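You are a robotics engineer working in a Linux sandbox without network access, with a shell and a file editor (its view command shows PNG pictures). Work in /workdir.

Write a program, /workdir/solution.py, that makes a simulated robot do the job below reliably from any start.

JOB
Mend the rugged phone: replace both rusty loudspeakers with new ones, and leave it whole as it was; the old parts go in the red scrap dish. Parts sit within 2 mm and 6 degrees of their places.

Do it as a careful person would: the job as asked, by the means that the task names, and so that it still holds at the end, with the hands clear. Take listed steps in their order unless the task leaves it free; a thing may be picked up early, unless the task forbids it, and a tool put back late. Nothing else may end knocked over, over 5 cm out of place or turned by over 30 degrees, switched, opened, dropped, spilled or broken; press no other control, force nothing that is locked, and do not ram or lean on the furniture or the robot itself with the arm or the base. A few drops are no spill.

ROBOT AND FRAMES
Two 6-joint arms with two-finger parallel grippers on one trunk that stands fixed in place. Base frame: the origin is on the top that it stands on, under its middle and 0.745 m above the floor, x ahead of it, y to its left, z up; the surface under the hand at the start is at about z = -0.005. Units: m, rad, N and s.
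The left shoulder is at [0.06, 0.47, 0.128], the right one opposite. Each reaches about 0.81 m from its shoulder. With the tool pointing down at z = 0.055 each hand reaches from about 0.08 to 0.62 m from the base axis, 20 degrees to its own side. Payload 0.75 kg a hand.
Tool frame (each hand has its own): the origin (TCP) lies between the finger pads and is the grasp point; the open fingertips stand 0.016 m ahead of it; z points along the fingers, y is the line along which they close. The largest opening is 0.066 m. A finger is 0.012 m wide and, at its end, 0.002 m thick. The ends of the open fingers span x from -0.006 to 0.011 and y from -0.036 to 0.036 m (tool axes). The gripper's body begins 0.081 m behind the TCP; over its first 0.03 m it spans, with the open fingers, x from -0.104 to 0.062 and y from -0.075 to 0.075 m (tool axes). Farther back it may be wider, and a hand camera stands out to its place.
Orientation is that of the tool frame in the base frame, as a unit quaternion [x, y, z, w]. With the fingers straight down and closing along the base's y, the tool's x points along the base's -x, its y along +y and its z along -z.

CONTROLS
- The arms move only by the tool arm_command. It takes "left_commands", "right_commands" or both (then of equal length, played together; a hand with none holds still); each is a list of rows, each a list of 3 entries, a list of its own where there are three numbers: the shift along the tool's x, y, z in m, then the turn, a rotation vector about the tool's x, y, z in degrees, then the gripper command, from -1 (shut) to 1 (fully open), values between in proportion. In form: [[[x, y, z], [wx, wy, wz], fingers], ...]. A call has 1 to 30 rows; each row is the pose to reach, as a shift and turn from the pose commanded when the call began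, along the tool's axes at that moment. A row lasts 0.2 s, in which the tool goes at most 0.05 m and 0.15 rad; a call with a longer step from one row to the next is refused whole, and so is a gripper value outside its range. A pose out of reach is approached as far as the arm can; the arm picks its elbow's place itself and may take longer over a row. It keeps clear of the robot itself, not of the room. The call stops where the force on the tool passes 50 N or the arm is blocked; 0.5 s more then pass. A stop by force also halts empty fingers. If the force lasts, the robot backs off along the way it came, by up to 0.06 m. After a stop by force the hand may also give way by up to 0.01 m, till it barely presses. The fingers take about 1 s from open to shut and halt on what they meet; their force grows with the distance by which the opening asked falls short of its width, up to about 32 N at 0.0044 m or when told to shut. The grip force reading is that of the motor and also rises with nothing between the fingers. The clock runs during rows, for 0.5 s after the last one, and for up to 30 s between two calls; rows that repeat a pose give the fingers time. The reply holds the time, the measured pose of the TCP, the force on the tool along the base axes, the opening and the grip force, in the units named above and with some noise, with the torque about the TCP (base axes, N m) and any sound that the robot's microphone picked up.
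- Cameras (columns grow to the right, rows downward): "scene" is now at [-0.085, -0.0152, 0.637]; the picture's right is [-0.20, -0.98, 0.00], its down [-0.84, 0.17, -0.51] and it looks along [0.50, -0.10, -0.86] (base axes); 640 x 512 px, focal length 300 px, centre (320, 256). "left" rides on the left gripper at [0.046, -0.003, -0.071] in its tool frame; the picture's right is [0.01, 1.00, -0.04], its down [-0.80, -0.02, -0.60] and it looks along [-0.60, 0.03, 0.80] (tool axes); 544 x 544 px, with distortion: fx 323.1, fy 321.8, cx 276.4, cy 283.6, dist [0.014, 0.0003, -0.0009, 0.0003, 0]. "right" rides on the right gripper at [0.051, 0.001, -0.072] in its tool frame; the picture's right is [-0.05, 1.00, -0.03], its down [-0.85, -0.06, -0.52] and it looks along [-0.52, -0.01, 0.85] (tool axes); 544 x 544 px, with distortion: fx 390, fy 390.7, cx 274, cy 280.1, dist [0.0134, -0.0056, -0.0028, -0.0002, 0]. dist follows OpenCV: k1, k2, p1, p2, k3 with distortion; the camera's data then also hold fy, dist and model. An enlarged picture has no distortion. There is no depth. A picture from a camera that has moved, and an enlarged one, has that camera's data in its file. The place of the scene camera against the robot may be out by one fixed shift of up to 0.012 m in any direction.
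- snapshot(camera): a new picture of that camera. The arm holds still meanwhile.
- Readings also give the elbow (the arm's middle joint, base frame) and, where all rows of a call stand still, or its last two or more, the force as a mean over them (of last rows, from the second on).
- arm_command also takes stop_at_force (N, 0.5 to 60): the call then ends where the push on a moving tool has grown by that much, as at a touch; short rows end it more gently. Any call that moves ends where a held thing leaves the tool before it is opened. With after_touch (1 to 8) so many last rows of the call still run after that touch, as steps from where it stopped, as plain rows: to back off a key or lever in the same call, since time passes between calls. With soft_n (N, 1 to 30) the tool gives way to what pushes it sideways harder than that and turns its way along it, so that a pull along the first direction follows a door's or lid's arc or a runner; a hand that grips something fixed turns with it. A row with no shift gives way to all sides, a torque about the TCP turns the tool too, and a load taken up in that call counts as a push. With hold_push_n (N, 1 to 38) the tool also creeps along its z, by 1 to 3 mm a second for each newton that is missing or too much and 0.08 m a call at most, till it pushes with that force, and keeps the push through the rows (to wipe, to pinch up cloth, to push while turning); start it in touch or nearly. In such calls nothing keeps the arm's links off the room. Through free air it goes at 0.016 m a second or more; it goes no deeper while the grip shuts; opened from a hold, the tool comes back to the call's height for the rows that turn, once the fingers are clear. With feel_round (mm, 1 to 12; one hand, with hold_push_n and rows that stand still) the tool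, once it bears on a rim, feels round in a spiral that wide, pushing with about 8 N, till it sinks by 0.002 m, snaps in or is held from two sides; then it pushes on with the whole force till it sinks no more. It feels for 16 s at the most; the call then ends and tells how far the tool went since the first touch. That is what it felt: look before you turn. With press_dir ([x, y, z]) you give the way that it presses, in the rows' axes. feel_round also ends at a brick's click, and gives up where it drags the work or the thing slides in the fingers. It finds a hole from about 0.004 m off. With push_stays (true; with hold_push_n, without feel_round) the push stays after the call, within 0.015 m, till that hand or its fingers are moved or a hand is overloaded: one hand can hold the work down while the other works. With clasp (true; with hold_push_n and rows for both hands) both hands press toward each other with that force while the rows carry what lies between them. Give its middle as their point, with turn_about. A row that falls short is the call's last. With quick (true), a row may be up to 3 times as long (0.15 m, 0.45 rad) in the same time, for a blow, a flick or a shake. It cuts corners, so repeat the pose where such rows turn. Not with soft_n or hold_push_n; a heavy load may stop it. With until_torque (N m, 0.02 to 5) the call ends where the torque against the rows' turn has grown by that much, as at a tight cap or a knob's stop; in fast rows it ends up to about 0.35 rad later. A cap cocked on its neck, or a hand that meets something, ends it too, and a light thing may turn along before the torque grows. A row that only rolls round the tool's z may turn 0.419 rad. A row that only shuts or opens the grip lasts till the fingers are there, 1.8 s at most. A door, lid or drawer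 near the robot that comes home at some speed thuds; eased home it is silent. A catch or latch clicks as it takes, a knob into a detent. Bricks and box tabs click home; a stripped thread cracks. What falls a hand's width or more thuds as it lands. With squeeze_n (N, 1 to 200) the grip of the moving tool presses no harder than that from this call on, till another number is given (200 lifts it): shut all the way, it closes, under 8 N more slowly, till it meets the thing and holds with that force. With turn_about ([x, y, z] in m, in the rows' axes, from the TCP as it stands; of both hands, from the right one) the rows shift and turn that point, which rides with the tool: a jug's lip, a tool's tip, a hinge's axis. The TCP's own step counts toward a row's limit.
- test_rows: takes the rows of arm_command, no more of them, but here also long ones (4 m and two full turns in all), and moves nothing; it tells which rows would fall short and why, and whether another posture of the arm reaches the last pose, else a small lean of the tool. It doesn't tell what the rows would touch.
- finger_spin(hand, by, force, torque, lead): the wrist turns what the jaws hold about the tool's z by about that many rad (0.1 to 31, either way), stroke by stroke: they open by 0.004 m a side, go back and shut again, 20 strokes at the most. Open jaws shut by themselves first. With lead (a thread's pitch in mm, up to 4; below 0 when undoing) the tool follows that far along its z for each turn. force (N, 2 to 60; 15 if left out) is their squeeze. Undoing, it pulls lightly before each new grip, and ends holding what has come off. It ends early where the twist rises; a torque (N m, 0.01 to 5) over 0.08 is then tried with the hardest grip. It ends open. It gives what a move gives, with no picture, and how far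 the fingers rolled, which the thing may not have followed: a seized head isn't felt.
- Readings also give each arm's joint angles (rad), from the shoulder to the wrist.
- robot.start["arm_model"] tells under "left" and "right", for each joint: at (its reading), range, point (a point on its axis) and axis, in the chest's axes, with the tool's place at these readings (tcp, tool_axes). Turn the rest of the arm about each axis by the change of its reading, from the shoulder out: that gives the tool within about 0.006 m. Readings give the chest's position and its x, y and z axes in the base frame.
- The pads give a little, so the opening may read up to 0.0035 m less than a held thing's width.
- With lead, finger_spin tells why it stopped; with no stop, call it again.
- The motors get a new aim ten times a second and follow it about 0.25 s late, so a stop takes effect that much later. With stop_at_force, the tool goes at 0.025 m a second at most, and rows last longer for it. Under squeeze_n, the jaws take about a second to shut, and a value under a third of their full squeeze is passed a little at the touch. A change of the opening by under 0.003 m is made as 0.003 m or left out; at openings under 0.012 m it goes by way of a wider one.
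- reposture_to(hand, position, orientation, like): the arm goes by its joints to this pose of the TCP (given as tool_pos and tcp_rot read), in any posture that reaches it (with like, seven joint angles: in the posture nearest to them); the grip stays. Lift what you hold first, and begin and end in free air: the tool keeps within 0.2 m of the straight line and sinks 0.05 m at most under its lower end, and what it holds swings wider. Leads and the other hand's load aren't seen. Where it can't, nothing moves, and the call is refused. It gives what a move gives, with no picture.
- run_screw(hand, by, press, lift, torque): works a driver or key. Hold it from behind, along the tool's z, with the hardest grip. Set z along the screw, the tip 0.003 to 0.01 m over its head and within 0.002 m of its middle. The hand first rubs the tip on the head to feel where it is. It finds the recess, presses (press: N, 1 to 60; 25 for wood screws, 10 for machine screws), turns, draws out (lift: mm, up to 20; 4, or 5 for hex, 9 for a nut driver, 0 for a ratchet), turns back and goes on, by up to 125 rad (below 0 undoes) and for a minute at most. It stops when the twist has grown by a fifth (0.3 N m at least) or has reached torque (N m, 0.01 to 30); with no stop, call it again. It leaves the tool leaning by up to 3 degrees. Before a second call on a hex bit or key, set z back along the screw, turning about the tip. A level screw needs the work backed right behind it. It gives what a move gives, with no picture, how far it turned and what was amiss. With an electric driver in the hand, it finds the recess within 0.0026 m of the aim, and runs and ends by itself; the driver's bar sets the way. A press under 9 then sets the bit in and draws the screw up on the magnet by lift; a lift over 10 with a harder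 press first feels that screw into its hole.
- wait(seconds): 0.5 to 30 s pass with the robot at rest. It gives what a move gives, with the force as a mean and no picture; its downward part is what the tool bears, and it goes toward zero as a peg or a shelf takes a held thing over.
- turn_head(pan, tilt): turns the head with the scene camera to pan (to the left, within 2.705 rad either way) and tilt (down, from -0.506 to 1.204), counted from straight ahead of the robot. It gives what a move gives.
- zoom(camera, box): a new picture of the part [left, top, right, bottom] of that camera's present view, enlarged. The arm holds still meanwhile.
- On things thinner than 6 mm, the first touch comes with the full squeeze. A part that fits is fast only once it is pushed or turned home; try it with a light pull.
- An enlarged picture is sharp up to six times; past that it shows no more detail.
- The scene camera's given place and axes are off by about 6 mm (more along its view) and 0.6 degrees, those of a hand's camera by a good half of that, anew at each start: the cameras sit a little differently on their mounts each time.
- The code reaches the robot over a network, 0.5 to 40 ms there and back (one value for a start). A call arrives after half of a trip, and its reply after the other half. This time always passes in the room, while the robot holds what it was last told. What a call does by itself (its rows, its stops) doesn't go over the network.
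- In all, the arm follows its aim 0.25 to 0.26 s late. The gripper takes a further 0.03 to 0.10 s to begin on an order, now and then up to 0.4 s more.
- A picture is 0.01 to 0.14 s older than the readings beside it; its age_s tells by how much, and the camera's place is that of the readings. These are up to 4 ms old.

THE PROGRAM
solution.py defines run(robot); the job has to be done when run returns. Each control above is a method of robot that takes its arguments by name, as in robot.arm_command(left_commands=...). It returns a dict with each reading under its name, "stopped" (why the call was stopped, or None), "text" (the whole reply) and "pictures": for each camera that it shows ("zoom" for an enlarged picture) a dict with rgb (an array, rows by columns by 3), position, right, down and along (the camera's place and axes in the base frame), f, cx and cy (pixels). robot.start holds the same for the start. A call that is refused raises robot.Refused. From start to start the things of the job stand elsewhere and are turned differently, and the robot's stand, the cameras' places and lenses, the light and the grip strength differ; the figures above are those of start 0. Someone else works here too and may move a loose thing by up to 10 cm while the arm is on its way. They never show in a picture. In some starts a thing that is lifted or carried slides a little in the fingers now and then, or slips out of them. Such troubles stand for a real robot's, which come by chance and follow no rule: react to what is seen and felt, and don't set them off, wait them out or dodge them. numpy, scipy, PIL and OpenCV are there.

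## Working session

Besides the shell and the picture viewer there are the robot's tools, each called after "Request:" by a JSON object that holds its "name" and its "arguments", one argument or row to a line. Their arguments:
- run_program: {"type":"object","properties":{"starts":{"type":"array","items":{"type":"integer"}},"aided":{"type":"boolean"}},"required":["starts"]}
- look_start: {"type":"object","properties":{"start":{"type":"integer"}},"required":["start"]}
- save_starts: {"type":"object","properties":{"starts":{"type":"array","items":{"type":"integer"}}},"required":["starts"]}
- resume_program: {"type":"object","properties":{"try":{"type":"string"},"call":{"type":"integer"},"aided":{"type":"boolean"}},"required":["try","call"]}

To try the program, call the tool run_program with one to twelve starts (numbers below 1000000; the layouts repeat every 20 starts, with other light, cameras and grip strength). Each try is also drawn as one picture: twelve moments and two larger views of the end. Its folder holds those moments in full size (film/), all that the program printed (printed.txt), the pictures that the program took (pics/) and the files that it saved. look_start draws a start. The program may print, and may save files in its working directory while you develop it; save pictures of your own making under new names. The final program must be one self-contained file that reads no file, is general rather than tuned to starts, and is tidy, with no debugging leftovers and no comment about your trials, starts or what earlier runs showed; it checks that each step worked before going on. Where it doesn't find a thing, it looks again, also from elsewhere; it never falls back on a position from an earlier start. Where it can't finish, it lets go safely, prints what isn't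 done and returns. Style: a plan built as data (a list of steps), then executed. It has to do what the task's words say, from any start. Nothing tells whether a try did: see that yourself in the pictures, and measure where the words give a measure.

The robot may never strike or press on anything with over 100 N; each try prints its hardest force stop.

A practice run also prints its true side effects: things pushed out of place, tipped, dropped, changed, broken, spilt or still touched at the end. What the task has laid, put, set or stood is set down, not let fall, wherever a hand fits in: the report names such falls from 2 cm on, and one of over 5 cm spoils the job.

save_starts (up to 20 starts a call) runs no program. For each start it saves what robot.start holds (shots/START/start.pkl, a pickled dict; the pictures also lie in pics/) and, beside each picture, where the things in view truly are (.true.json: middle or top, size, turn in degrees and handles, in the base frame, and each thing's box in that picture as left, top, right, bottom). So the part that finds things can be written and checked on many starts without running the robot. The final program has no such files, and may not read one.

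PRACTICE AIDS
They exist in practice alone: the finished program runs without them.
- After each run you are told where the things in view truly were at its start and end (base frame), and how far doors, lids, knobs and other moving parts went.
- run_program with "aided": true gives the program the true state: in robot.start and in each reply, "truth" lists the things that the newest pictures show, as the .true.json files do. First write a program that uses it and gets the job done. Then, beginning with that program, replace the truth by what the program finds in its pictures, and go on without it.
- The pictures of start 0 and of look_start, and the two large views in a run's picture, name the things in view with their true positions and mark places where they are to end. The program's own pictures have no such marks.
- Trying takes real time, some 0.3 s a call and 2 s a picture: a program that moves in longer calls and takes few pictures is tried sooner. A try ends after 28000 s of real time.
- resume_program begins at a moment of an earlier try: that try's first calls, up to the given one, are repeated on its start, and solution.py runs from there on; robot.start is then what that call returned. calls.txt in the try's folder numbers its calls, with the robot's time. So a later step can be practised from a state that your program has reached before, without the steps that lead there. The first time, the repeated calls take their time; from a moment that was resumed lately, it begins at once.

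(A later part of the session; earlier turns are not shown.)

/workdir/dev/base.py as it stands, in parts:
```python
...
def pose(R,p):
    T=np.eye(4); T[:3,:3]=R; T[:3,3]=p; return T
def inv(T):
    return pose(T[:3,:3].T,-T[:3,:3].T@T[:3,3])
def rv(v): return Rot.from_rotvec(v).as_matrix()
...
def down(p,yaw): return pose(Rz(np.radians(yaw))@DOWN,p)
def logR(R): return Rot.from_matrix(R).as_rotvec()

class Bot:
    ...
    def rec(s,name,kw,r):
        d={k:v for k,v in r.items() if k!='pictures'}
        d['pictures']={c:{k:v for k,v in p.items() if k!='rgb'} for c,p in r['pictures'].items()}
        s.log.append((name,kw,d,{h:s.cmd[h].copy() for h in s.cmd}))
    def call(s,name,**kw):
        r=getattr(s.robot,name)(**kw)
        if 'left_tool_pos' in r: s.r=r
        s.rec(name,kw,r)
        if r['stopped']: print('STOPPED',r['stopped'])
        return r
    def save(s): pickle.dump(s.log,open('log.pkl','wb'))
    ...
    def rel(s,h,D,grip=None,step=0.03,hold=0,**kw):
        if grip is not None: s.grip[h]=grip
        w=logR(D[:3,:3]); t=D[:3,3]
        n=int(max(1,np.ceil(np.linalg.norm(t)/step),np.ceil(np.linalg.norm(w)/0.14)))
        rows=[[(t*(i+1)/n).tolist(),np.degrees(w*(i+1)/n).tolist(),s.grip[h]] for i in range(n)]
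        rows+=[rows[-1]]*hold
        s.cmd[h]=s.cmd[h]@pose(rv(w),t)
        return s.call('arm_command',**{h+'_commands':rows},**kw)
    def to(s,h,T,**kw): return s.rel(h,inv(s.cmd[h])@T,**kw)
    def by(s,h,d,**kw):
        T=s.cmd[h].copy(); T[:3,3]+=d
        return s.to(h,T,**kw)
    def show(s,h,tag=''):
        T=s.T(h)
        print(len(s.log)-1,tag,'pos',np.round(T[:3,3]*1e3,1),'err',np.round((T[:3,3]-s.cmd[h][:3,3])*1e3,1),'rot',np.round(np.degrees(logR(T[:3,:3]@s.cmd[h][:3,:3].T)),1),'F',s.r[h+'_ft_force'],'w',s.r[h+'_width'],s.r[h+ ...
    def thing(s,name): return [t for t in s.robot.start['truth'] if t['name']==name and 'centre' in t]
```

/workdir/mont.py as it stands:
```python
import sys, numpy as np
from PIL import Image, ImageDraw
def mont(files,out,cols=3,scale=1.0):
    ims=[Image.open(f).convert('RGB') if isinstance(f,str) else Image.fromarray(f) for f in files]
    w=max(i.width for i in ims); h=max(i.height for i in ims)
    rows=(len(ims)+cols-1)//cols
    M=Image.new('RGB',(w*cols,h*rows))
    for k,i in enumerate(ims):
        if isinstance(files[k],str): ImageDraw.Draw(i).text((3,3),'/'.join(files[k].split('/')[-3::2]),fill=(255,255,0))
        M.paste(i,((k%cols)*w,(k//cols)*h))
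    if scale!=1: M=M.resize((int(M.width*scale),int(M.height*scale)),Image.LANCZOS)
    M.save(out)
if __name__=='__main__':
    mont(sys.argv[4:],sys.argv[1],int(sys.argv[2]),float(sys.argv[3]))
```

```bash
cd /workdir; cat >> dev/base.py <<'EOF'

class Kin:
    def __init__(s,start,h):
        m=start['arm_model'][h]; s.idx=[i for i,a in enumerate(m['axis']) if np.linalg.norm(a)>0.5]
        c=np.array(start['chest position'])
        s.q0=np.array(m['at'])[s.idx]; s.pt=np.array(m['point'])[s.idx]+c
        s.ax=np.array(m['axis'])[s.idx]; s.ax/=np.linalg.norm(s.ax,axis=1)[:,None]
        s.T0=pose(Rot.from_matrix(np.array(m['tool_axes']).T).as_matrix(),np.array(m['tcp'])+c)
        s.rng=np.array(m['range'])[s.idx]
    def fk(s,q,jac=False):
        G=np.eye(4); A=[];P=[]
        for a,p,d in zip(s.ax,s.pt,q-s.q0):
            A.append(G[:3,:3]@a); P.append(G[:3,:3]@p+G[:3,3])
            R=rv(a*d); G=G@pose(R,p-R@p)
        T=G@s.T0
        if jac: return T,np.vstack([np.cross(A,T[:3,3]-np.array(P)).T,np.array(A).T])
        return T
    def ik(s,T,q):
        q=np.array(q,float)
        for _ in range(30):
            F,J=s.fk(q,True)
            e=np.r_[T[:3,3]-F[:3,3],logR(T[:3,:3]@F[:3,:3].T)]
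            if np.abs(e).max()<1e-7: break
            q+=np.clip(np.linalg.solve(J.T@J+1e-8*np.eye(6),J.T@e),-.3,.3)
        return q
EOF
cat > tmp/an1.py <<'EOF'
import sys; sys.path.insert(0,'dev')
from base import *
np.set_printoptions(precision=1,suppress=True,linewidth=200)
L=pickle.load(open('runs/006_start0/log.pkl','rb'))
K=Kin(L[0][2],'left')
prev=None
for i,(n,kw,r,c) in enumerate(L):
    if 'left_tool_pos' not in r: continue
    q=np.array(r['left_joint angles'])[K.idx]
    T=pose(Rot.from_quat(r['left_tcp_rot']).as_matrix(),r['left_tool_pos'])
    qm=K.ik(T,q); qc=K.ik(c['left'],q)
    if prev is not None and (i%3==0 or i>75 or i<5): print(i,'q-qc',(qm-qc)*1e3,'dq',(qm-prev)*1e3,'qm-q',(qm-q)*1e3)
    prev=qm
EOF
python3 tmp/an1.py; P=runs/006_start0/pics; ls $P | tr '\n' ' '; python3 mont.py tmp/a.png 3 0.9 $P/076_left.png $P/078_left.png $P/080_left.png $P/088_left.png $P/094_left.png $P/098_left.png
```

```text
1 q-qc [ 0.4  0.  -0.1  0.   0.   0.4] dq [ 0.4  0.  -0.1  0.   0.   0.4] qm-q [-0.1  0.5 -1.  -2.3  1.4  0.1]
2 q-qc [ -8.2  -2.8 -10.2  -6.8  -2.2  14.1] dq [  268.4    87.5   429.6    -7.3  -555.  -1694.8] qm-q [-0.7  0.   1.6 -0.5 -2.7  0.3]
3 q-qc [-8.1 -2.  -9.6 -6.8 -3.6 11.4] dq [ 0.1  0.8  0.6  0.  -1.4 -2.7] qm-q [-0.6 -0.2  0.2 -0.5 -2.1 -0.4]
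4 q-qc [-8.1 -2.  -9.6 -6.8 -3.6 11.4] dq [0. 0. 0. 0. 0. 0.] qm-q [-0.6 -0.2  0.2 -0.5 -2.1 -0.4]
6 q-qc [-3.7 -4.6 -5.8 -6.8 -4.8 14.1] dq [-0.1 -0.3  0.4  0.  -0.1 -0.1] qm-q [-0.6 -0.2  0.3 -0.5 -2.1 -1. ]
9 q-qc [ 3.1 -6.8 -0.1 -6.4 -6.3 13.6] dq [ 0.9  0.7  0.8 -2.1 -1.1 -0.1] qm-q [-0.4 -0.6  0.3 -0.1 -1.8 -1.1]
12 q-qc [-1.2 -4.2 -3.9 -6.4 -5.1  9.3] dq [0. 0. 0. 0. 0. 0.] qm-q [-0.4 -0.6  0.3 -0.1 -1.8 -1.1]
15 q-qc [-4.9  1.3 -7.5 -7.5 -0.8  3.2] dq [ 2.6  1.3  1.9 -1.1  3.   0.2] qm-q [ 0.6  1.1 -1.6 -1.3  2.7  1.5]
18 q-qc [-3.8  2.7 -5.  -7.2 -2.7 -1.3] dq [ 4.6 -0.1  2.9  0.3 -0.8 -1. ] qm-q [-1.   0.  -0.5  1.  -0.3  1.3]
21 q-qc [-5.2  7.1 -7.9 -6.6 -0.2 -1.8] dq [-0.3  0.1  1.7  2.4 -0.1  0.1] qm-q [-0.7  0.6 -0.9 -0.3  0.4  0.5]
24 q-qc [-0.6  4.  -4.1 -6.6 -0.9  2.8] dq [0. 0. 0. 0. 0. 0.] qm-q [-0.5  0.  -0.7 -0.3  0.8  0.6]
27 q-qc [ 6.1  0.5  1.  -6.6 -2.5  9.5] dq [0. 0. 0. 0. 0. 0.] qm-q [-0.4  0.3 -1.1 -0.3  1.   0.7]
30 q-qc [ 8.1  5.3 -2.4 -6.2 -1.9  8.7] dq [ 0.2 -0.7  4.5  0.3 -1.8 -1.6] qm-q [-0.4 -0.7 -0.3  0.  -1.  -0.1]
33 q-qc [ 7.5 15.8 -9.5 -7.   2.9  8.2] dq [-1.4  1.1  2.   0.7  0.9 -1.6] qm-q [-0.   1.3 -2.  -0.7  2.   1.5]
36 q-qc [ 5.5 10.1 -1.3 -7.   0.4  6.2] dq [0. 0. 0. 0. 0. 0.] qm-q [-0.   1.3 -2.  -0.7  2.   1.5]
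39 q-qc [ 1.8  1.2  7.  -7.   0.9  2.6] dq [-0.5  0.3 -4.6 -0.3  2.4 -0.4] qm-q [-0.7  1.  -1.2 -0.7  0.4  0.8]
42 q-qc [ 0.1 -6.4 10.4 -6.2 -3.1  0.6] dq [-0.6 -0.5 -2.4  1.4 -1.3 -1.1] qm-q [-0.5 -0.9  0.9  0.  -0.9  0.8]
45 q-qc [-3.  -4.5  5.9 -6.2 -0.5 -2.5] dq [-0.2  3.9 -7.2  0.3  5.2 -0.3] qm-q [-0.7  0.7 -2.3  0.1  0.7  0.5]
48 q-qc [-1.3  1.4 -2.8 -6.2  2.3 -0.8] dq [0. 0. 0. 0. 0. 0.] qm-q [-0.9  0.8 -0.5  0.1  0.8  0.3]
51 q-qc [  1.8  10.6 -15.8  -6.6   4.2   2.4] dq [-0.2  1.2 -1.8  0.3  2.6 -0.3] qm-q [-0.7  1.4 -3.  -0.3  2.7  0.6]
54 q-qc [ 1.5 10.9 -4.7 -5.9 -3.3  1.9] dq [-0.1 -0.1  0.4  0.3  1.6 -0.2] qm-q [-1.  -0.3  1.   0.4 -2.7  0.1]
57 q-qc [ 1.8 14.9 -0.7 -6.3 -1.1  2.3] dq [-0.5  0.9 -1.9 -1.1  7.3 -0.2] qm-q [-0.8  0.7 -1.1 -0.   1.6  0.5]
60 q-qc [ 1.9 12.4 -4.  -6.6  2.8  2.5] dq [ 0.2 -0.3  0.4 -0.3 -2.1  0.3] qm-q [-0.6  0.1 -0.3 -0.3 -0.6  0.7]
63 q-qc [ 1.6  9.4 -6.4 -5.9 -0.1  2. ] dq [-0.6  0.   0.6  1.7 -3.  -1.1] qm-q [-0.9  0.2 -0.5  0.4 -0.6  0.3]
66 q-qc [ 1.9  6.8 -3.6 -6.2 -2.2  2.5] dq [ 0.   0.3  3.  -0.  -3.4  0. ] qm-q [-0.6 -0.4 -0.7  0.   0.2  0.7]
69 q-qc [ 2.2  4.1 -5.3 -6.6  0.2  2.9] dq [ 0.1 -0.3  1.2 -0.3 -2.8  0.2] qm-q [-0.4  0.1  0.4 -0.3 -1.5  1.1]
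72 q-qc [ 2.1  6.8 -2.2 -6.3 -3.6  2.6] dq [-0.1  0.5 -0.8  0.3  2.2 -0.2] qm-q [-0.5  0.7 -0.4  0.   0.8  0.9]
75 q-qc [ 2.5  8.9  4.9 -7.3 -6.6  3.4] dq [-0.2  0.3 -0.4  0.3  2.1 -0.3] qm-q [-0.  -0.3  0.7 -1.  -1.1  1.6]
77 q-qc [  2.6  15.8  15.6  -6.7 -10.1   1.9] dq [   0.1  -40.9 -160.1    0.6  215.1   -1.6] qm-q [ 0.   0.8  0.6 -0.4 -1.  -0. ]
79 q-qc [ 2.5 14.   5.7 -4.2 -0.4 -9.4] dq [  -0.3   -2.    -9.6    3.7    9.6 1559. ] qm-q [-0.3  0.8 -0.  -0.7 -0.3 -1. ]
81 q-qc [ 2.9 10.5  1.7 -5.  -5.4 -2.5] dq [   0.6   -3.9   -3.4   -0.7   -6.3 1577.9] qm-q [ 0.2 -0.1  0.6  0.6 -1.6 -1. ]
83 q-qc [ 2.6 -7.2 -6.9 -6.5  0.9  0.4] dq [  -0.3   30.1  162.1   -1.4 -212.3    2.7] qm-q [-0.   1.  -0.3 -0.9 -0.9 -0.3]
85 q-qc [ 1.9 -3.2  2.2 -4.2  3.1  9.3] dq [   -0.8     4.4     8.6     2.2     3.5 -1562. ] qm-q [-0.9 -0.6  1.3  1.4 -2.4 -0.4]
87 q-qc [ 2.4 -5.2 -7.8 -5.8  5.8 10.6] dq [    0.8    46.2    61.4    -2.9  -117.  -1568.7] qm-q [ 0.9  0.6  0.7  0.5 -0.4 -0.1]
90 q-qc [ 1.7 18.   8.2 -5.4 -7.2  5. ] dq [ -0.7 -14.1 -36.    0.4  76.5  -5.7] qm-q [-0.8  0.5 -1.4  0.9  1.  -1.8]
91 q-qc [ 1.8 17.9  7.1 -5.4 -5.9  5.1] dq [ 0.1 -0.2 -1.1  0.   1.3  0.1] qm-q [-0.7  0.3 -0.5  0.9  0.3 -1.7]
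93 q-qc [ 1.8 17.9  7.1 -5.4 -5.9  5.1] dq [0. 0. 0. 0. 0. 0.] qm-q [-0.7  0.3 -0.5  0.9  0.3 -1.7]
95 q-qc [ 1.8 17.9  7.1 -5.4 -5.9  5.1] dq [0. 0. 0. 0. 0. 0.] qm-q [-0.7  0.3 -0.5  0.9  0.3 -1.7]
97 q-qc [ 1.8 17.9  7.1 -5.4 -5.9  5.1] dq [0. 0. 0. 0. 0. 0.] qm-q [-0.7  0.3 -0.5  0.9  0.3 -1.7]
99 q-qc [ 1.8 17.7  6.9 -5.4 -5.6  5.1] dq [-0.  -0.1 -0.2  0.   0.3 -0. ] qm-q [-0.7  0.2 -0.7  0.9  0.6 -1.7]
000_left.json 000_left.png 000_right.json 000_right.png 000_scene.json 000_scene.png 012_left.json 012_left.png 019_left.json 019_left.png 025_left.json 025_left.png 032_left.json 032_left.png 039_left.json 039_left.png 045_left.json 045_left.png 052_left.json 052_left.png 059_left.json 059_left.png 066_left.json 066_left.png 072_left.json 072_left.png 079_left.json 079_left.png 086_left.json 086_left.png 088_left.json 088_left.png 090_left.json 090_left.png 093_left.json 093_left.png 095_left.json 095_left.png 097_left.json 097_left.png 100_left.json 100_left.png 101_zoom.json 101_zoom.png 104_left.json 104_left.png 106_left.json 106_left.png 109_left.json 109_left.png 111_left.json 111_left.png 113_left.json 113_left.png Traceback (most recent call last):
  File "/workdir/mont.py", line 14, in <module>
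    mont(sys.argv[4:],sys.argv[1],int(sys.argv[2]),float(sys.argv[3]))
    ~~~~^^^^^^^^^^^^^^^^^^^^^^^^^^^^^^^^^^^^^^^^^^^^^^^^^^^^^^^^^^^^^^
  File "/workdir/mont.py", line 4, in mont
    ims=[Image.open(f).convert('RGB') if isinstance(f,str) else Image.fromarray(f) for f in files]
         ~~~~~~~~~~^^^
    fp = builtins.open(filename, "rb")
FileNotFoundError: [Errno 2] No such file or directory: 'runs/006_start0/pics/076_left.png'
```

View /workdir/tmp/a.png

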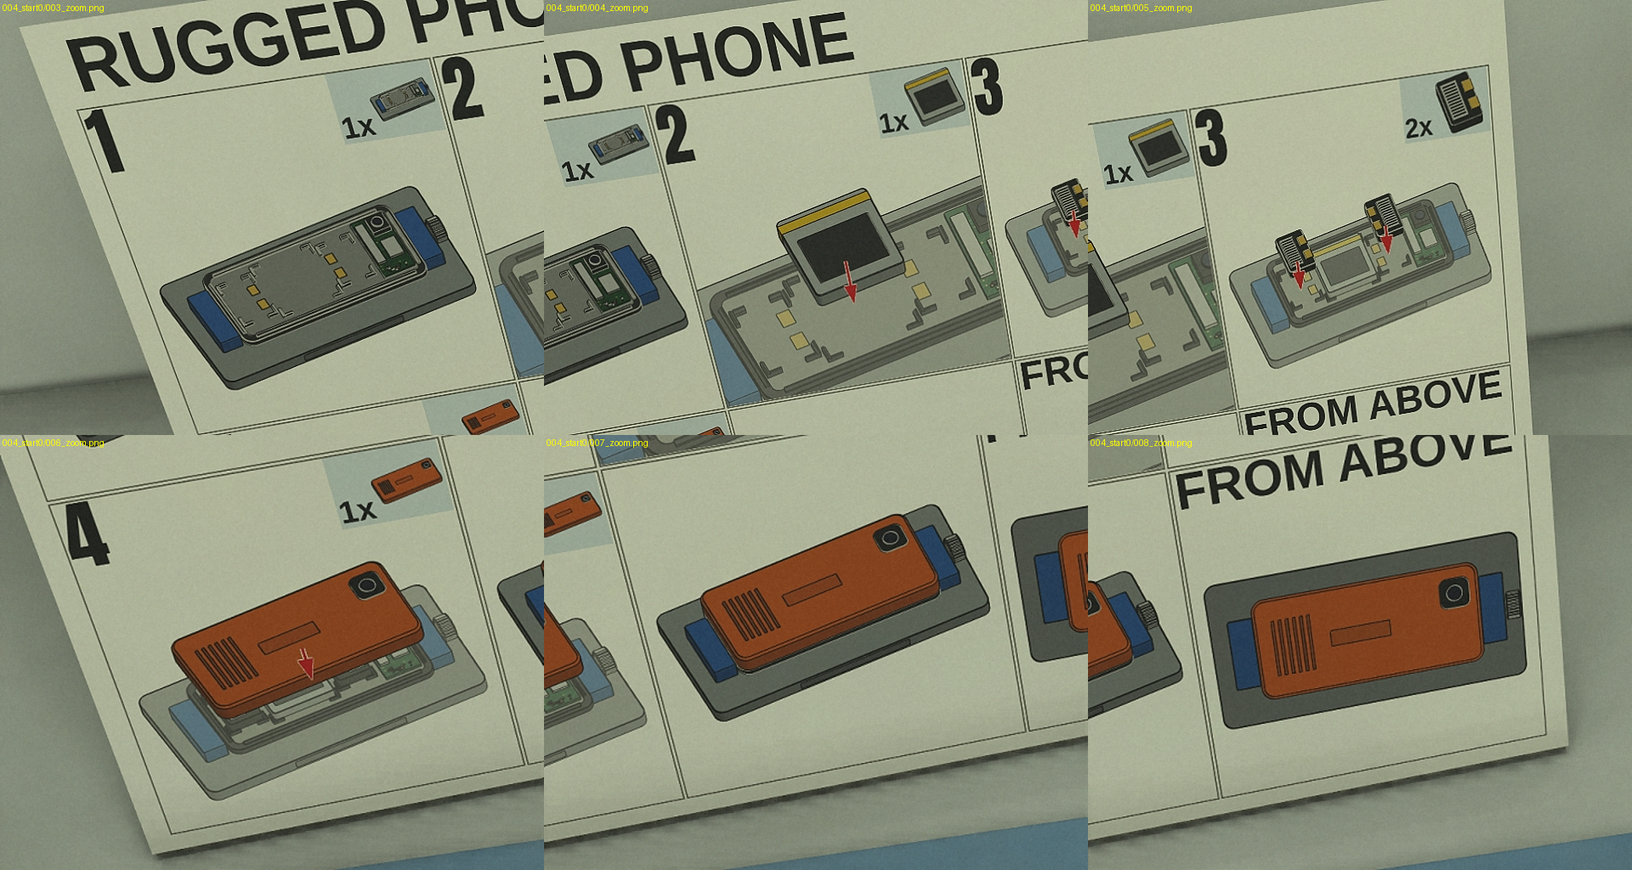

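```bash
cd /workdir; P=runs/006_start0/pics; python3 mont.py tmp/a.png 3 0.85 $P/086_left.png $P/088_left.png $P/090_left.png $P/100_left.png $P/101_zoom.png $P/111_left.png
```

```text
(no output)
```

View /workdir/tmp/a.png

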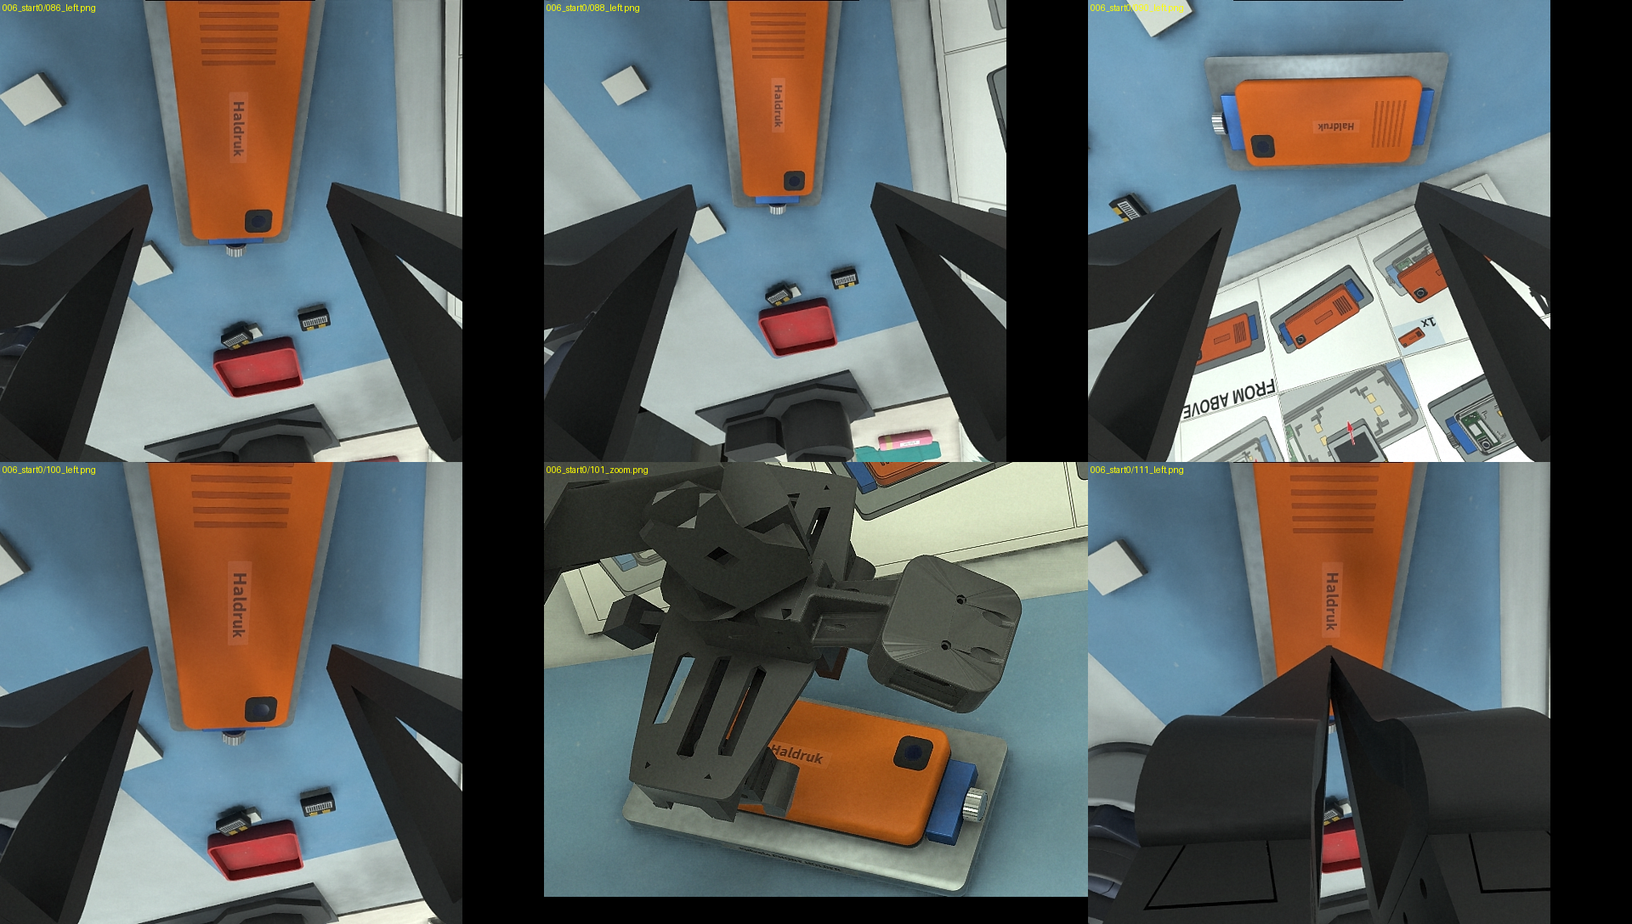

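```bash
cd /workdir; python3 - <<'EOF'
s=open('dev/base.py').read()
s=s.replace("        s.log.append((name","""        for c,p in r['pictures'].items(): d['pictures'][c]['rgb']=p['rgb']
        s.log.append((name""")
s=s.replace("    def show(","""    def servo(s,h,T,n=6,tol=0.0006):
        s.to(h,T)
        for k in range(n):
            M=s.T(h); e=T[:3,3]-M[:3,3]
            if np.linalg.norm(e)<tol: break
            s.rel(h,inv(M)@T)
        s.show(h,f'servo {k} {np.round((T[:3,3]-s.T(h)[:3,3])*1e3,1)}')
    def szoom(s,p,half):
        c=s.robot.start['pictures']['scene']; d=np.array(p)-c['position']; z=d@c['along']
        u,v=c['cx']+c['f']*(d@c['right'])/z, c['cy']+c['f']*(d@c['down'])/z; w=half*c['f']/z
        return s.call('zoom',camera='scene',box=[u-w,v-.8*w,u+w,v+.8*w])
    def show(""")
open('dev/base.py','w').write(s)
EOF
cat > dev/e2.py <<'EOF'
def run(robot):
    b=Bot(robot); h='left'
    try:
        c=b.thing('phone back cover')[0]; p=np.array(c['centre']); yaw=c['yaw']
        b.szoom(p,0.11)
        b.to('right',down([0.25,-0.3,0.2],0))
        b.servo(h,down(p+[0,0,0.035],yaw)); b.call('snapshot',camera=h)
        b.by(h,[0,0,-0.021],stop_at_force=12); b.show(h); b.call('snapshot',camera=h); b.szoom(p,0.11)
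        b.by(h,[0,0,0],grip=-1); b.show(h); b.call('snapshot',camera=h)
        for k in range(8):
            b.by(h,[0,0,0.006],step=0.002); b.show(h)
        b.call('snapshot',camera=h)
        b.by(h,[0,0,0.03]); b.call('snapshot',camera=h)
        b.to(h,down([0.25,0.3,0.08],yaw)); b.show(h)
        r=b.szoom(p,0.11); print(r['truth'])
        b.szoom(p+[0.01,0.03,0],0.04);b.szoom(p-[0.01,0.03,0],0.04)
    finally: b.save()
EOF
cat dev/base.py dev/e2.py > solution.py
cat > lm.py <<'EOF'
# montage of pictures in a run's log.pkl: lm.py RUN out cols scale [indices]
import sys,pickle,glob,numpy as np,cv2
from mont import mont
d=glob.glob(f'runs/{int(sys.argv[1]):03d}_*')[0]
L=pickle.load(open(d+'/log.pkl','rb'))
idx=[int(a) for a in sys.argv[5:]] or [i for i,l in enumerate(L) if l[2]['pictures'] and i]
ims=[]
for i in idx:
    im=list(L[i][2]['pictures'].values())[0]['rgb'].copy(); cv2.putText(im,str(i),(5,25),0,0.8,(255,255,0),2); ims.append(im)
mont(ims,sys.argv[2],int(sys.argv[3]),float(sys.argv[4])); print(idx)
EOF
```

```text
(no output)
```

Request:
{"name": "run_program", "arguments": {
  "starts": [0],
  "aided": true
}}

```text
start 0: the program ran to its end; ended at 26 s after 30 calls; force stops 0; side effects: none; picture: runs/007_start0/film.png
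truly, at the start (base frame, m): clamped rugged phone middle [0.229, 0.09, 0.017], turned -114.0 degrees; new loudspeaker middle [0.225, -0.119, 0.011], turned -96.0 degrees; new loudspeaker middle [0.142, -0.109, 0.011], turned -79.0 degrees; phone back cover middle [0.229, 0.09, 0.032], turned -114.0 degrees; red scrap dish top [0.138, -0.189, 0.004], turned -99.0 degrees; rugged phone leaflet middle [0.449, 0.006, 0.125], turned -88.0 degrees; phone job board middle [0.198, 0.017, 0.001], turned -91.0 degrees; red scrap dish middle [0.138, -0.189, 0.008], turned -99.0 degrees
truly, at the end (base frame, m): clamped rugged phone middle [0.229, 0.09, 0.017], turned -114.0 degrees; new loudspeaker middle [0.225, -0.119, 0.011], turned -96.0 degrees; new loudspeaker middle [0.142, -0.109, 0.011], turned -79.0 degrees; phone back cover middle [0.229, 0.09, 0.032], turned -114.0 degrees; red scrap dish top [0.138, -0.189, 0.004], turned -99.0 degrees; red scrap dish middle [0.138, -0.189, 0.008], turned -99.0 degrees; phone job board middle [0.198, 0.017, 0.001], turned -91.0 degrees; rugged phone leaflet middle [0.449, 0.006, 0.125], turned -88.0 degrees; lead box middle [0.068, -0.657, 0.034], turned -37.0 degrees
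.1 -9.3] rot [ 1.3  0.5 -0.5] F [-0.6, -0.2, -1.7] w 0.0661 0.1 []
11  pos [232.1  85.   57.6] err [ 1.3 -4.2  3.3] rot [-0.4 -0.4 -0.5] F [0.7, -0.7, 2.1] w 0.0661 0.0 []
14  pos [232.4  85.9  56.5] err [ 1.6 -3.3  2.2] rot [-0.4 -0.5 -0.4] F [1.6, -0.8, 1.6] w 0.0 24.7 []
16  pos [231.   88.5  56.2] err [ 0.2 -0.7 -4.1] rot [ 0.4 -0.3 -0.3] F [0.9, -1.9, -0.1] w 0.0 24.7 []
17  pos [229.7  92.   58.1] err [-1.1  2.8 -8.2] rot [ 1.3  0.2 -0.3] F [0.2, -0.1, -2.9] w 0.0 24.8 []
18  pos [229.8  91.8  63.3] err [-1.   2.6 -9. ] rot [ 1.3  0.1 -0.3] F [-0.5, -1.2, -3.8] w 0.0 25.1 []
19  pos [229.2  92.4  69.5] err [-1.6  3.2 -8.8] rot [ 1.3  0.2 -0.3] F [0.7, -0.3, -2.1] w 0.0 25.0 []
20  pos [229.6  91.8  75. ] err [-1.2  2.6 -9.3] rot [ 1.4  0.2 -0.2] F [0.1, 0.2, -3.3] w 0.0 24.8 []
21  pos [229.8  91.2  80.8] err [-1.   2.  -9.5] rot [ 1.3  0.2 -0.2] F [-0.3, 0.0, -3.0] w 0.0 25.6 []
22  pos [229.6  91.4  87.2] err [-1.2  2.2 -9.1] rot [ 1.4  0.2 -0.2] F [-0.2, 0.4, -2.9] w 0.0 24.9 []
23  pos [230.1  90.8  93.5] err [-0.7  1.6 -8.8] rot [ 1.4  0.2 -0.2] F [-0.6, 0.2, -2.7] w 0.0 25.2 []
27  pos [251.9 295.8  80.2] err [ 1.9 -4.2  0.2] rot [-0.5 -0.1  0.3] F [2.4, -3.9, -0.4] w 0.0 25.1 []
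[{'name': 'clamped rugged phone', 'centre': [0.229, 0.09, 0.017], 'size': [0.177, 0.084, 0.032], 'yaw': -114.0, 'tilt': 0, 'foot_top_z': [0.001, 0.033]}, {'name': 'new loudspeaker', 'centre': [0.225, -0.119, 0.011], 'size': [0.02, 0.03, 0.008], 'yaw': -96.0, 'tilt': 0, 'foot_top_z': [0.007, 0.016]}, {'name': 'new loudspeaker', 'centre': [0.142, -0.109, 0.011], 'size': [0.02, 0.03, 0.008], 'yaw': -79.0, 'tilt': 0, 'foot_top_z': [0.007, 0.016]}, {'name': 'phone back cover', 'centre': [0.229, 0.09, 0.032], 'size': [0.129, 0.058, 0.012], 'yaw': -114.0, 'tilt': 0, 'foot_top_z': [0.026, 0.038]}, {'name': 'red scrap dish', 'top': [0.138, -0.189, 0.004], 'size': [0.089, 0.089], 'yaw': -99.0}, {'name': 'red scrap dish', 'centre': [0.138, -0.189, 0.008], 'size': [0.097, 0.097, 0.015], 'yaw': -99.0, 'tilt': 0, 'foot_top_z': [0.001, 0.016]}, {'name': 'phone job board', 'centre': [0.198, 0.017, 0.001], 'size': [0.558, 0.249, 0.013], 'yaw': -91.0, 'tilt': 0, 'foot_top_z': [-0.005, 0.007]}, {'name': 'rugged phone leaflet', 'centre': [0.449, 0.006, 0.125], 'size': [0.413, 0.189, 0.261], 'yaw': -88.0, 'tilt': 0, 'foot_top_z': [-0.005, 0.256]}, {'name': 'lead box', 'centre': [0.068, -0.657, 0.034], 'size': [0.078, 0.041, 0.021], 'yaw': -37.0, 'tilt': 90, 'foot_top_z': [-0.005, 0.073]}]
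```

```bash
cd /workdir; head -16 runs/007_start0/printed.txt | cut -c1-1500; python3 lm.py 7 tmp/a.png 4 0.62
```

```text
9 servo 5 [ 0.  -1.3  1. ] pos [229.   91.3  66. ] err [-1.8  2.1 -9.3] rot [ 1.3  0.5 -0.5] F [-0.6, -0.2, -1.7] w 0.0661 0.1 []
11  pos [232.1  85.   57.6] err [ 1.3 -4.2  3.3] rot [-0.4 -0.4 -0.5] F [0.7, -0.7, 2.1] w 0.0661 0.0 []
14  pos [232.4  85.9  56.5] err [ 1.6 -3.3  2.2] rot [-0.4 -0.5 -0.4] F [1.6, -0.8, 1.6] w 0.0 24.7 []
16  pos [231.   88.5  56.2] err [ 0.2 -0.7 -4.1] rot [ 0.4 -0.3 -0.3] F [0.9, -1.9, -0.1] w 0.0 24.7 []
17  pos [229.7  92.   58.1] err [-1.1  2.8 -8.2] rot [ 1.3  0.2 -0.3] F [0.2, -0.1, -2.9] w 0.0 24.8 []
18  pos [229.8  91.8  63.3] err [-1.   2.6 -9. ] rot [ 1.3  0.1 -0.3] F [-0.5, -1.2, -3.8] w 0.0 25.1 []
19  pos [229.2  92.4  69.5] err [-1.6  3.2 -8.8] rot [ 1.3  0.2 -0.3] F [0.7, -0.3, -2.1] w 0.0 25.0 []
20  pos [229.6  91.8  75. ] err [-1.2  2.6 -9.3] rot [ 1.4  0.2 -0.2] F [0.1, 0.2, -3.3] w 0.0 24.8 []
21  pos [229.8  91.2  80.8] err [-1.   2.  -9.5] rot [ 1.3  0.2 -0.2] F [-0.3, 0.0, -3.0] w 0.0 25.6 []
22  pos [229.6  91.4  87.2] err [-1.2  2.2 -9.1] rot [ 1.4  0.2 -0.2] F [-0.2, 0.4, -2.9] w 0.0 24.9 []
23  pos [230.1  90.8  93.5] err [-0.7  1.6 -8.8] rot [ 1.4  0.2 -0.2] F [-0.6, 0.2, -2.7] w 0.0 25.2 []
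27  pos [251.9 295.8  80.2] err [ 1.9 -4.2  0.2] rot [-0.5 -0.1  0.3] F [2.4, -3.9, -0.4] w 0.0 25.1 []
[{'name': 'clamped rugged phone', 'centre': [0.229, 0.09, 0.017], 'size': [0.177, 0.084, 0.032], 'yaw': -114.0, 'tilt': 0, 'foot_top_z': [0.001, 0.033]}, {'name': 'new loudspeaker', 'centre': [0.225, -0.119, 0.011], 'size': [0.02, 0.03, 0.008], 'yaw': -96.0, 'tilt': 0, 'foot_top_z': [0.007, 0.016]}, {'name': 'new loudspeaker', 'centre': [0.142, -0.109, 0.011], 'size': [0.02, 0.03, 0.008], 'yaw': -79.0, 'tilt': 0, 'foot_top_z': [0.007, 0.016]}, {'name': 'phone back cover', 'centre': [0.229, 0.09, 0.032], 'size': [0.129, 0.058, 0.012], 'yaw': -114.0, 'tilt': 0, 'foot_top_z': [0.026, 0.038]}, {'name': 'red scrap dish', 'top': [0.138, -0.189, 0.004], 'size': [0.089, 0.089], 'yaw': -99.0}, {'name': 'red scrap dish', 'centre': [0.138, -0.189, 0.008], 'size': [0.097, 0.097, 0.015], 'yaw': -99.0, 'tilt': 0, 'foot_top_z': [0.001, 0.016]}, {'name': 'phone job board', 'centre': [0.198, 0.017, 0.001], 'size': [0.558, 0.249, 0.013], 'yaw': -91.0, 'tilt': 0, 'foot_top_z': [-0.005, 0.007]}, {'name': 'rugged phone leaflet', 'centre': [0.449, 0.006, 0.125], 'size': [0.413, 0.189, 0.261], 'yaw': -88.0, 'tilt': 0, 'foot_top_z': [-0.005, 0.256]}, {'name': 'lead box', 'centre': [0.068, -0.657, 0.034], 'size': [0.078, 0.041, 0.021], 'yaw': -37.0, 'tilt': 90, 'foot_top_z': [-0.005, 0.073]}]
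[1, 10, 12, 13, 15, 24, 26, 28, 29, 30]
```

View /workdir/tmp/a.png

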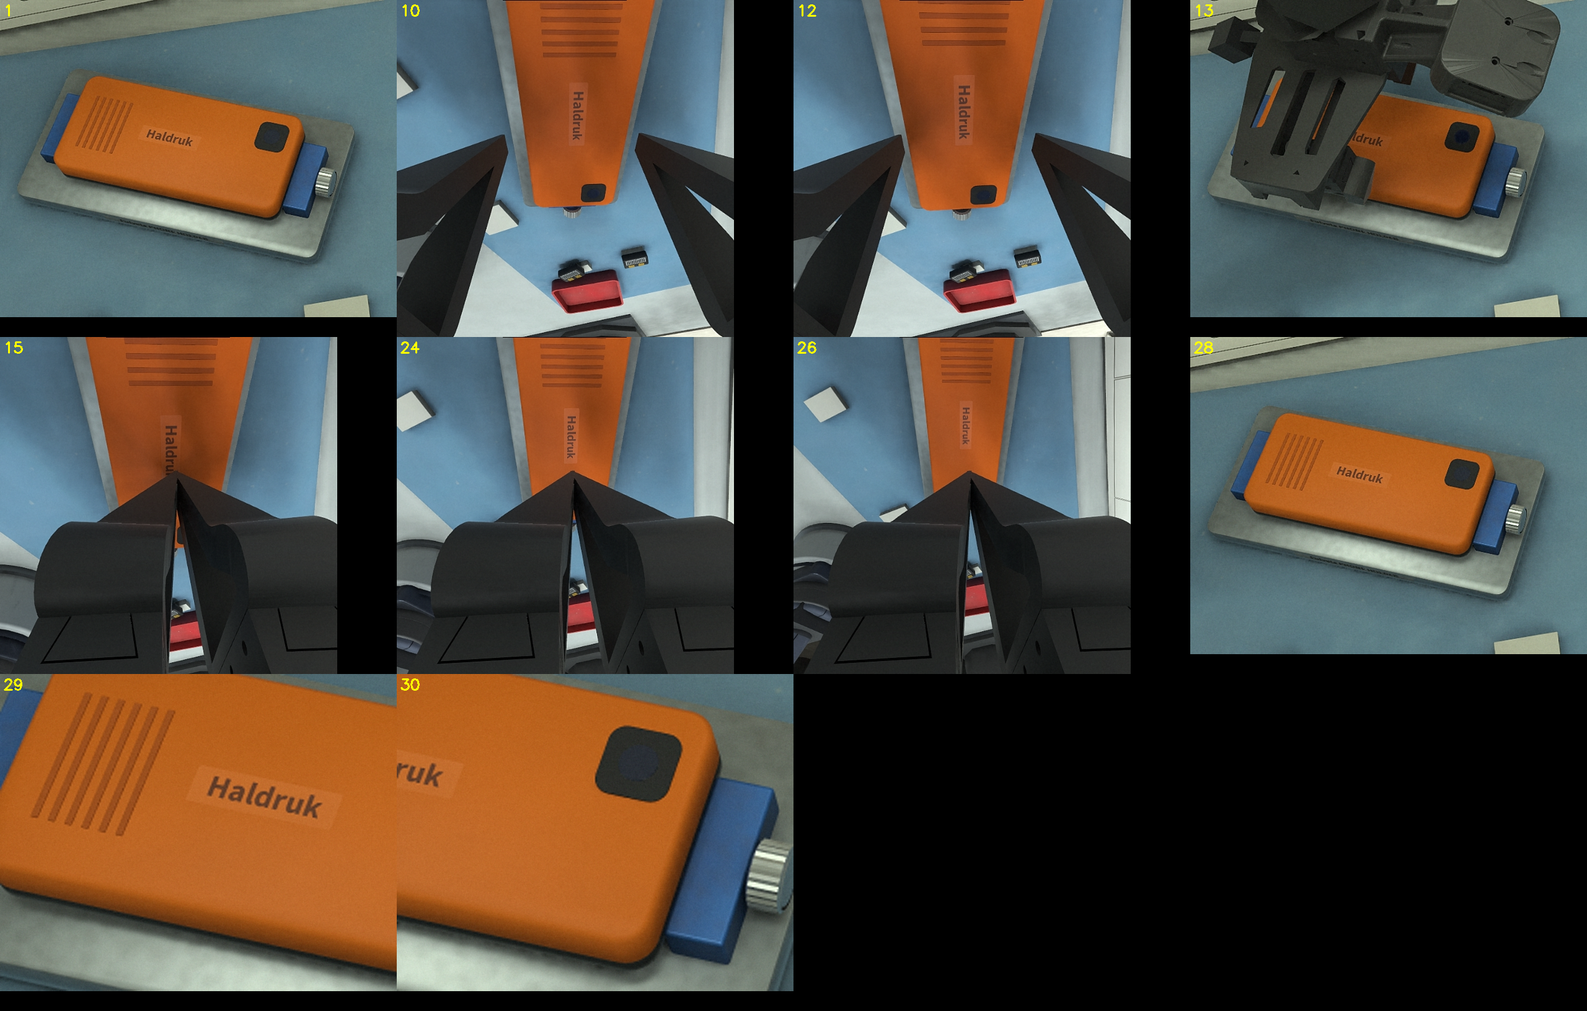

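```bash
cd /workdir; cat > dev/e3.py <<'EOF'
def rows_q(b,h,K,qs,**kw):
    rows=[]
    for q in qs:
        D=inv(b.cmd[h])@K.fk(q); w=logR(D[:3,:3]); rows.append([D[:3,3].tolist(),np.degrees(w).tolist(),b.grip[h]])
    b.cmd[h]=K.fk(qs[-1])
    return b.call('arm_command',**{h+'_commands':rows},**kw)
def run(robot):
    b=Bot(robot); h='left'; K=Kin(robot.start,h)
    try:
        b.to('right',down([0.25,-0.3,0.2],0))
        T=down([0.25,0.1,0.1],-90)
        b.to(h,T); q0=K.ik(T,np.array(b.r[h+'_joint angles'])[K.idx])
        sg=np.array([1,1,-1,1,1,1])
        for a in list(range(0,41,2))+list(range(38,-41,-2))+list(range(-38,1,2)):
            rows_q(b,h,K,[q0+sg*a*1e-3])
        rng=np.random.default_rng(0)
        for k in range(12):
            q=q0+rng.normal(size=6)*0.004
            rows_q(b,h,K,[q+sg*(-1)**i*0.03*(1-i/15) for i in range(16)])
        for k in range(12):
            q=q0+rng.normal(size=6)*0.004
            rows_q(b,h,K,[q+sg*(-1)**(i//2)*0.022*(1-(i//2)/12) for i in range(25)])
        for k in range(12):
            q=q0+rng.normal(size=6)*0.004
            rows_q(b,h,K,[q-sg*a*1e-3 for a in (35,35,35,20,14,9,5,2,0,0)])
    finally: b.save()
EOF
cat dev/base.py dev/e3.py > solution.py
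```

```text
(no output)
```

Request:
{"name": "run_program", "arguments": {
  "starts": [0,1,22],
  "aided": true
}}

```text
start 0: the program ran to its end; ended at 204 s after 119 calls; force stops 0; side effects: none; picture: runs/008_start0/film.png
truly, at the start (base frame, m): clamped rugged phone middle [0.229, 0.09, 0.017], turned -114.0 degrees; new loudspeaker middle [0.225, -0.119, 0.011], turned -96.0 degrees; new loudspeaker middle [0.142, -0.109, 0.011], turned -79.0 degrees; phone back cover middle [0.229, 0.09, 0.032], turned -114.0 degrees; red scrap dish top [0.138, -0.189, 0.004], turned -99.0 degrees; rugged phone leaflet middle [0.449, 0.006, 0.125], turned -88.0 degrees; phone job board middle [0.198, 0.017, 0.001], turned -91.0 degrees; red scrap dish middle [0.138, -0.189, 0.008], turned -99.0 degrees
truly, at the end (base frame, m): clamped rugged phone middle [0.229, 0.09, 0.017], turned -114.0 degrees; new loudspeaker middle [0.225, -0.119, 0.011], turned -96.0 degrees; new loudspeaker middle [0.142, -0.109, 0.011], turned -79.0 degrees; phone back cover middle [0.229, 0.09, 0.032], turned -114.0 degrees; red scrap dish top [0.138, -0.189, 0.004], turned -99.0 degrees; phone job board middle [0.198, 0.017, 0.001], turned -91.0 degrees; rugged phone leaflet middle [0.449, 0.006, 0.125], turned -88.0 degrees; red scrap dish middle [0.138, -0.189, 0.008], turned -99.0 degrees; lead box middle [0.068, -0.657, 0.034], turned -37.0 degrees

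start 1: the program ran to its end; ended at 206 s after 119 calls; force stops 0; side effects: none; picture: runs/008_start1/film.png
truly, at the start (base frame, m): clamped rugged phone middle [0.352, 0.022, 0.02], turned -104.0 degrees; new loudspeaker middle [0.355, -0.095, 0.016], turned 85.0 degrees; new loudspeaker middle [0.278, -0.096, 0.016], turned 94.0 degrees; phone back cover middle [0.352, 0.022, 0.035], turned -104.0 degrees; red scrap dish top [0.288, -0.189, 0.008], turned -52.0 degrees; phone job board middle [0.322, 0.05, 0.005], turned -90.0 degrees; red scrap dish middle [0.288, -0.189, 0.012], turned -52.0 degrees; rugged phone leaflet middle [0.579, 0.036, 0.124], turned -87.0 degrees
truly, at the end (base frame, m): clamped rugged phone middle [0.352, 0.022, 0.02], turned -104.0 degrees; new loudspeaker middle [0.355, -0.095, 0.016], turned 85.0 degrees; new loudspeaker middle [0.278, -0.096, 0.016], turned 94.0 degrees; phone back cover middle [0.352, 0.022, 0.035], turned -104.0 degrees; red scrap dish top [0.288, -0.189, 0.008], turned -52.0 degrees; phone job board middle [0.322, 0.05, 0.005], turned -90.0 degrees; red scrap dish middle [0.288, -0.189, 0.012], turned -52.0 degrees; rugged phone leaflet middle [0.579, 0.036, 0.124], turned -87.0 degrees; wrapped phone middle [0.367, -0.651, 0.006], turned -22.0 degrees; lead box middle [0.114, -0.659, 0.008], turned 37.0 degrees

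start 22: the program ran to its end; ended at 205 s after 119 calls; force stops 0; side effects: none; picture: runs/008_start22/film.png
truly, at the start (base frame, m): clamped rugged phone middle [0.25, 0.103, 0.022], turned -88.0 degrees; new loudspeaker middle [0.319, -0.108, 0.017], turned -86.0 degrees; new loudspeaker middle [0.25, -0.119, 0.017], turned -77.0 degrees; phone back cover middle [0.25, 0.103, 0.038], turned -88.0 degrees; red scrap dish top [0.303, -0.205, 0.009], turned 104.0 degrees; red scrap dish middle [0.303, -0.205, 0.013], turned 104.0 degrees; rugged phone leaflet middle [0.521, 0.105, 0.122], turned -81.0 degrees; phone job board middle [0.269, 0.018, 0.006], turned -81.0 degrees
truly, at the end (base frame, m): clamped rugged phone middle [0.25, 0.103, 0.022], turned -88.0 degrees; new loudspeaker middle [0.319, -0.108, 0.017], turned -86.0 degrees; new loudspeaker middle [0.25, -0.119, 0.017], turned -77.0 degrees; phone back cover middle [0.25, 0.103, 0.038], turned -88.0 degrees; red scrap dish top [0.303, -0.205, 0.009], turned 104.0 degrees; phone job board middle [0.269, 0.018, 0.006], turned -81.0 degrees; red scrap dish middle [0.303, -0.205, 0.013], turned 104.0 degrees; rugged phone leaflet middle [0.521, 0.105, 0.122], turned -81.0 degrees; lead box middle [0.165, -0.688, 0.01], turned 38.0 degrees
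```

```bash
cd /workdir; cat > plot.py <<'EOF'
import numpy as np, cv2
COL=[(220,0,0),(0,150,0),(0,0,220),(200,120,0),(150,0,180),(0,160,160),(90,90,90)]
def plot(series,w=500,h=300,title='',ylim=None):
    im=np.full((h,w,3),255,np.uint8)
    xs=np.concatenate([s[0] for s in series]); ys=np.concatenate([s[1] for s in series])
    x0,x1=xs.min(),xs.max(); y0,y1=ylim or (ys.min(),ys.max())
    f=lambda x,y:(int(40+(x-x0)/(x1-x0+1e-12)*(w-50)),int(h-20-(y-y0)/(y1-y0+1e-12)*(h-40)))
    for y in np.linspace(y0,y1,5):
        cv2.line(im,f(x0,y),f(x1,y),(215,215,215)); cv2.putText(im,f'{y:.3g}',(0,f(x0,y)[1]+4),0,.38,(0,0,0))
    for x in np.linspace(x0,x1,5):
        cv2.line(im,f(x,y0),f(x,y1),(215,215,215)); cv2.putText(im,f'{x:.3g}',(f(x,y0)[0]-12,h-5),0,.38,(0,0,0))
    for k,(x,y) in enumerate(series):
        p=np.array([f(a,b) for a,b in zip(x,y)],np.int32); cv2.polylines(im,[p],False,COL[k%7],1,cv2.LINE_AA)
        for q in p: cv2.circle(im,tuple(map(int,q)),2,COL[k%7],-1)
    cv2.putText(im,title,(45,14),0,.5,(0,0,0)); return im
EOF
cat > tmp/an2.py <<'EOF'
import sys,glob; sys.path[:0]=['dev','.']
from base import *
from plot import plot
from mont import mont
np.set_printoptions(precision=2,suppress=True,linewidth=200)
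S=[]
for d in sorted(glob.glob('runs/00[89]*')+glob.glob('runs/010*')):
    L=pickle.load(open(d+'/log.pkl','rb'))
    K=Kin(L[0][2],'left'); E=[];X=[]
    for i,(n,kw,r,c) in enumerate(L[3:]):
        q=np.array(r['left_joint angles'])[K.idx]
        E.append((q-K.ik(c['left'],q))*1e3); X.append((r['left_tool_pos']-c['left'][:3,3])*1e3)
    E=np.array(E);X=np.array(X); S.append(E)
    for a in (-36,-24,-12): print(d,X[a:][:12].mean(0),X[a:][:12].std(0),E[a:][:12].mean(0),E[a:][:12].std(0))
mont([plot([(np.arange(len(E)),E[:,j]) for E in S],title=f'j{j+1}',ylim=(-24,24)) for j in range(6)],'tmp/a.png',3)
EOF
python3 tmp/an2.py
```

```text
runs/008_start0 [ 0.43  0.68 -1.76] [1.08 0.75 1.11] [ 1.04  3.46  0.83 -5.46  1.02  2.68] [2.51 3.5  2.7  1.76 2.38 2.54]
runs/008_start0 [ 0.16  0.89 -1.92] [0.57 0.59 0.63] [ 0.87  3.57  1.83 -4.28  1.16  2.54] [1.09 1.86 2.37 1.37 2.03 2.42]
runs/008_start0 [2.53 3.8  0.44] [0.62 0.48 0.6 ] [-5.43 -7.73  9.75 -8.82 -2.08 -4.26] [1.82 2.9  3.43 1.77 3.23 3.83]
runs/008_start1 [ 0.65  0.53 -1.64] [0.71 0.67 0.61] [ 0.47  1.91  3.41 -5.05 -3.78  3.54] [1.42 1.23 2.27 1.45 2.13 1.63]
runs/008_start1 [ 0.5   1.   -1.32] [0.58 0.88 0.45] [ 0.21  1.18  4.   -4.12 -2.31  3.9 ] [1.07 1.36 2.34 1.25 2.43 2.25]
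runs/008_start1 [1.63 3.76 0.34] [0.29 0.38 0.29] [-3.84 -8.04 11.5  -8.33 -3.13  0.09] [1.64 1.8  2.73 2.45 3.27 2.91]
runs/008_start22 [ 1.19  1.28 -2.81] [0.89 1.   1.07] [ 0.82  6.69  0.07 -9.96  2.17  5.52] [2.52 2.11 3.03 0.64 2.65 3.12]
runs/008_start22 [ 0.77  1.09 -3.38] [0.95 0.79 0.81] [ 0.98  7.05  1.83 -8.45 -0.02  6.3 ] [1.75 2.8  3.3  1.86 2.7  2.72]
runs/008_start22 [2.74 3.9  0.34] [0.46 0.55 0.56] [ -4.16  -6.17   7.57 -13.16   0.57   0.82] [1.49 2.65 3.74 2.19 2.75 2.94]
```

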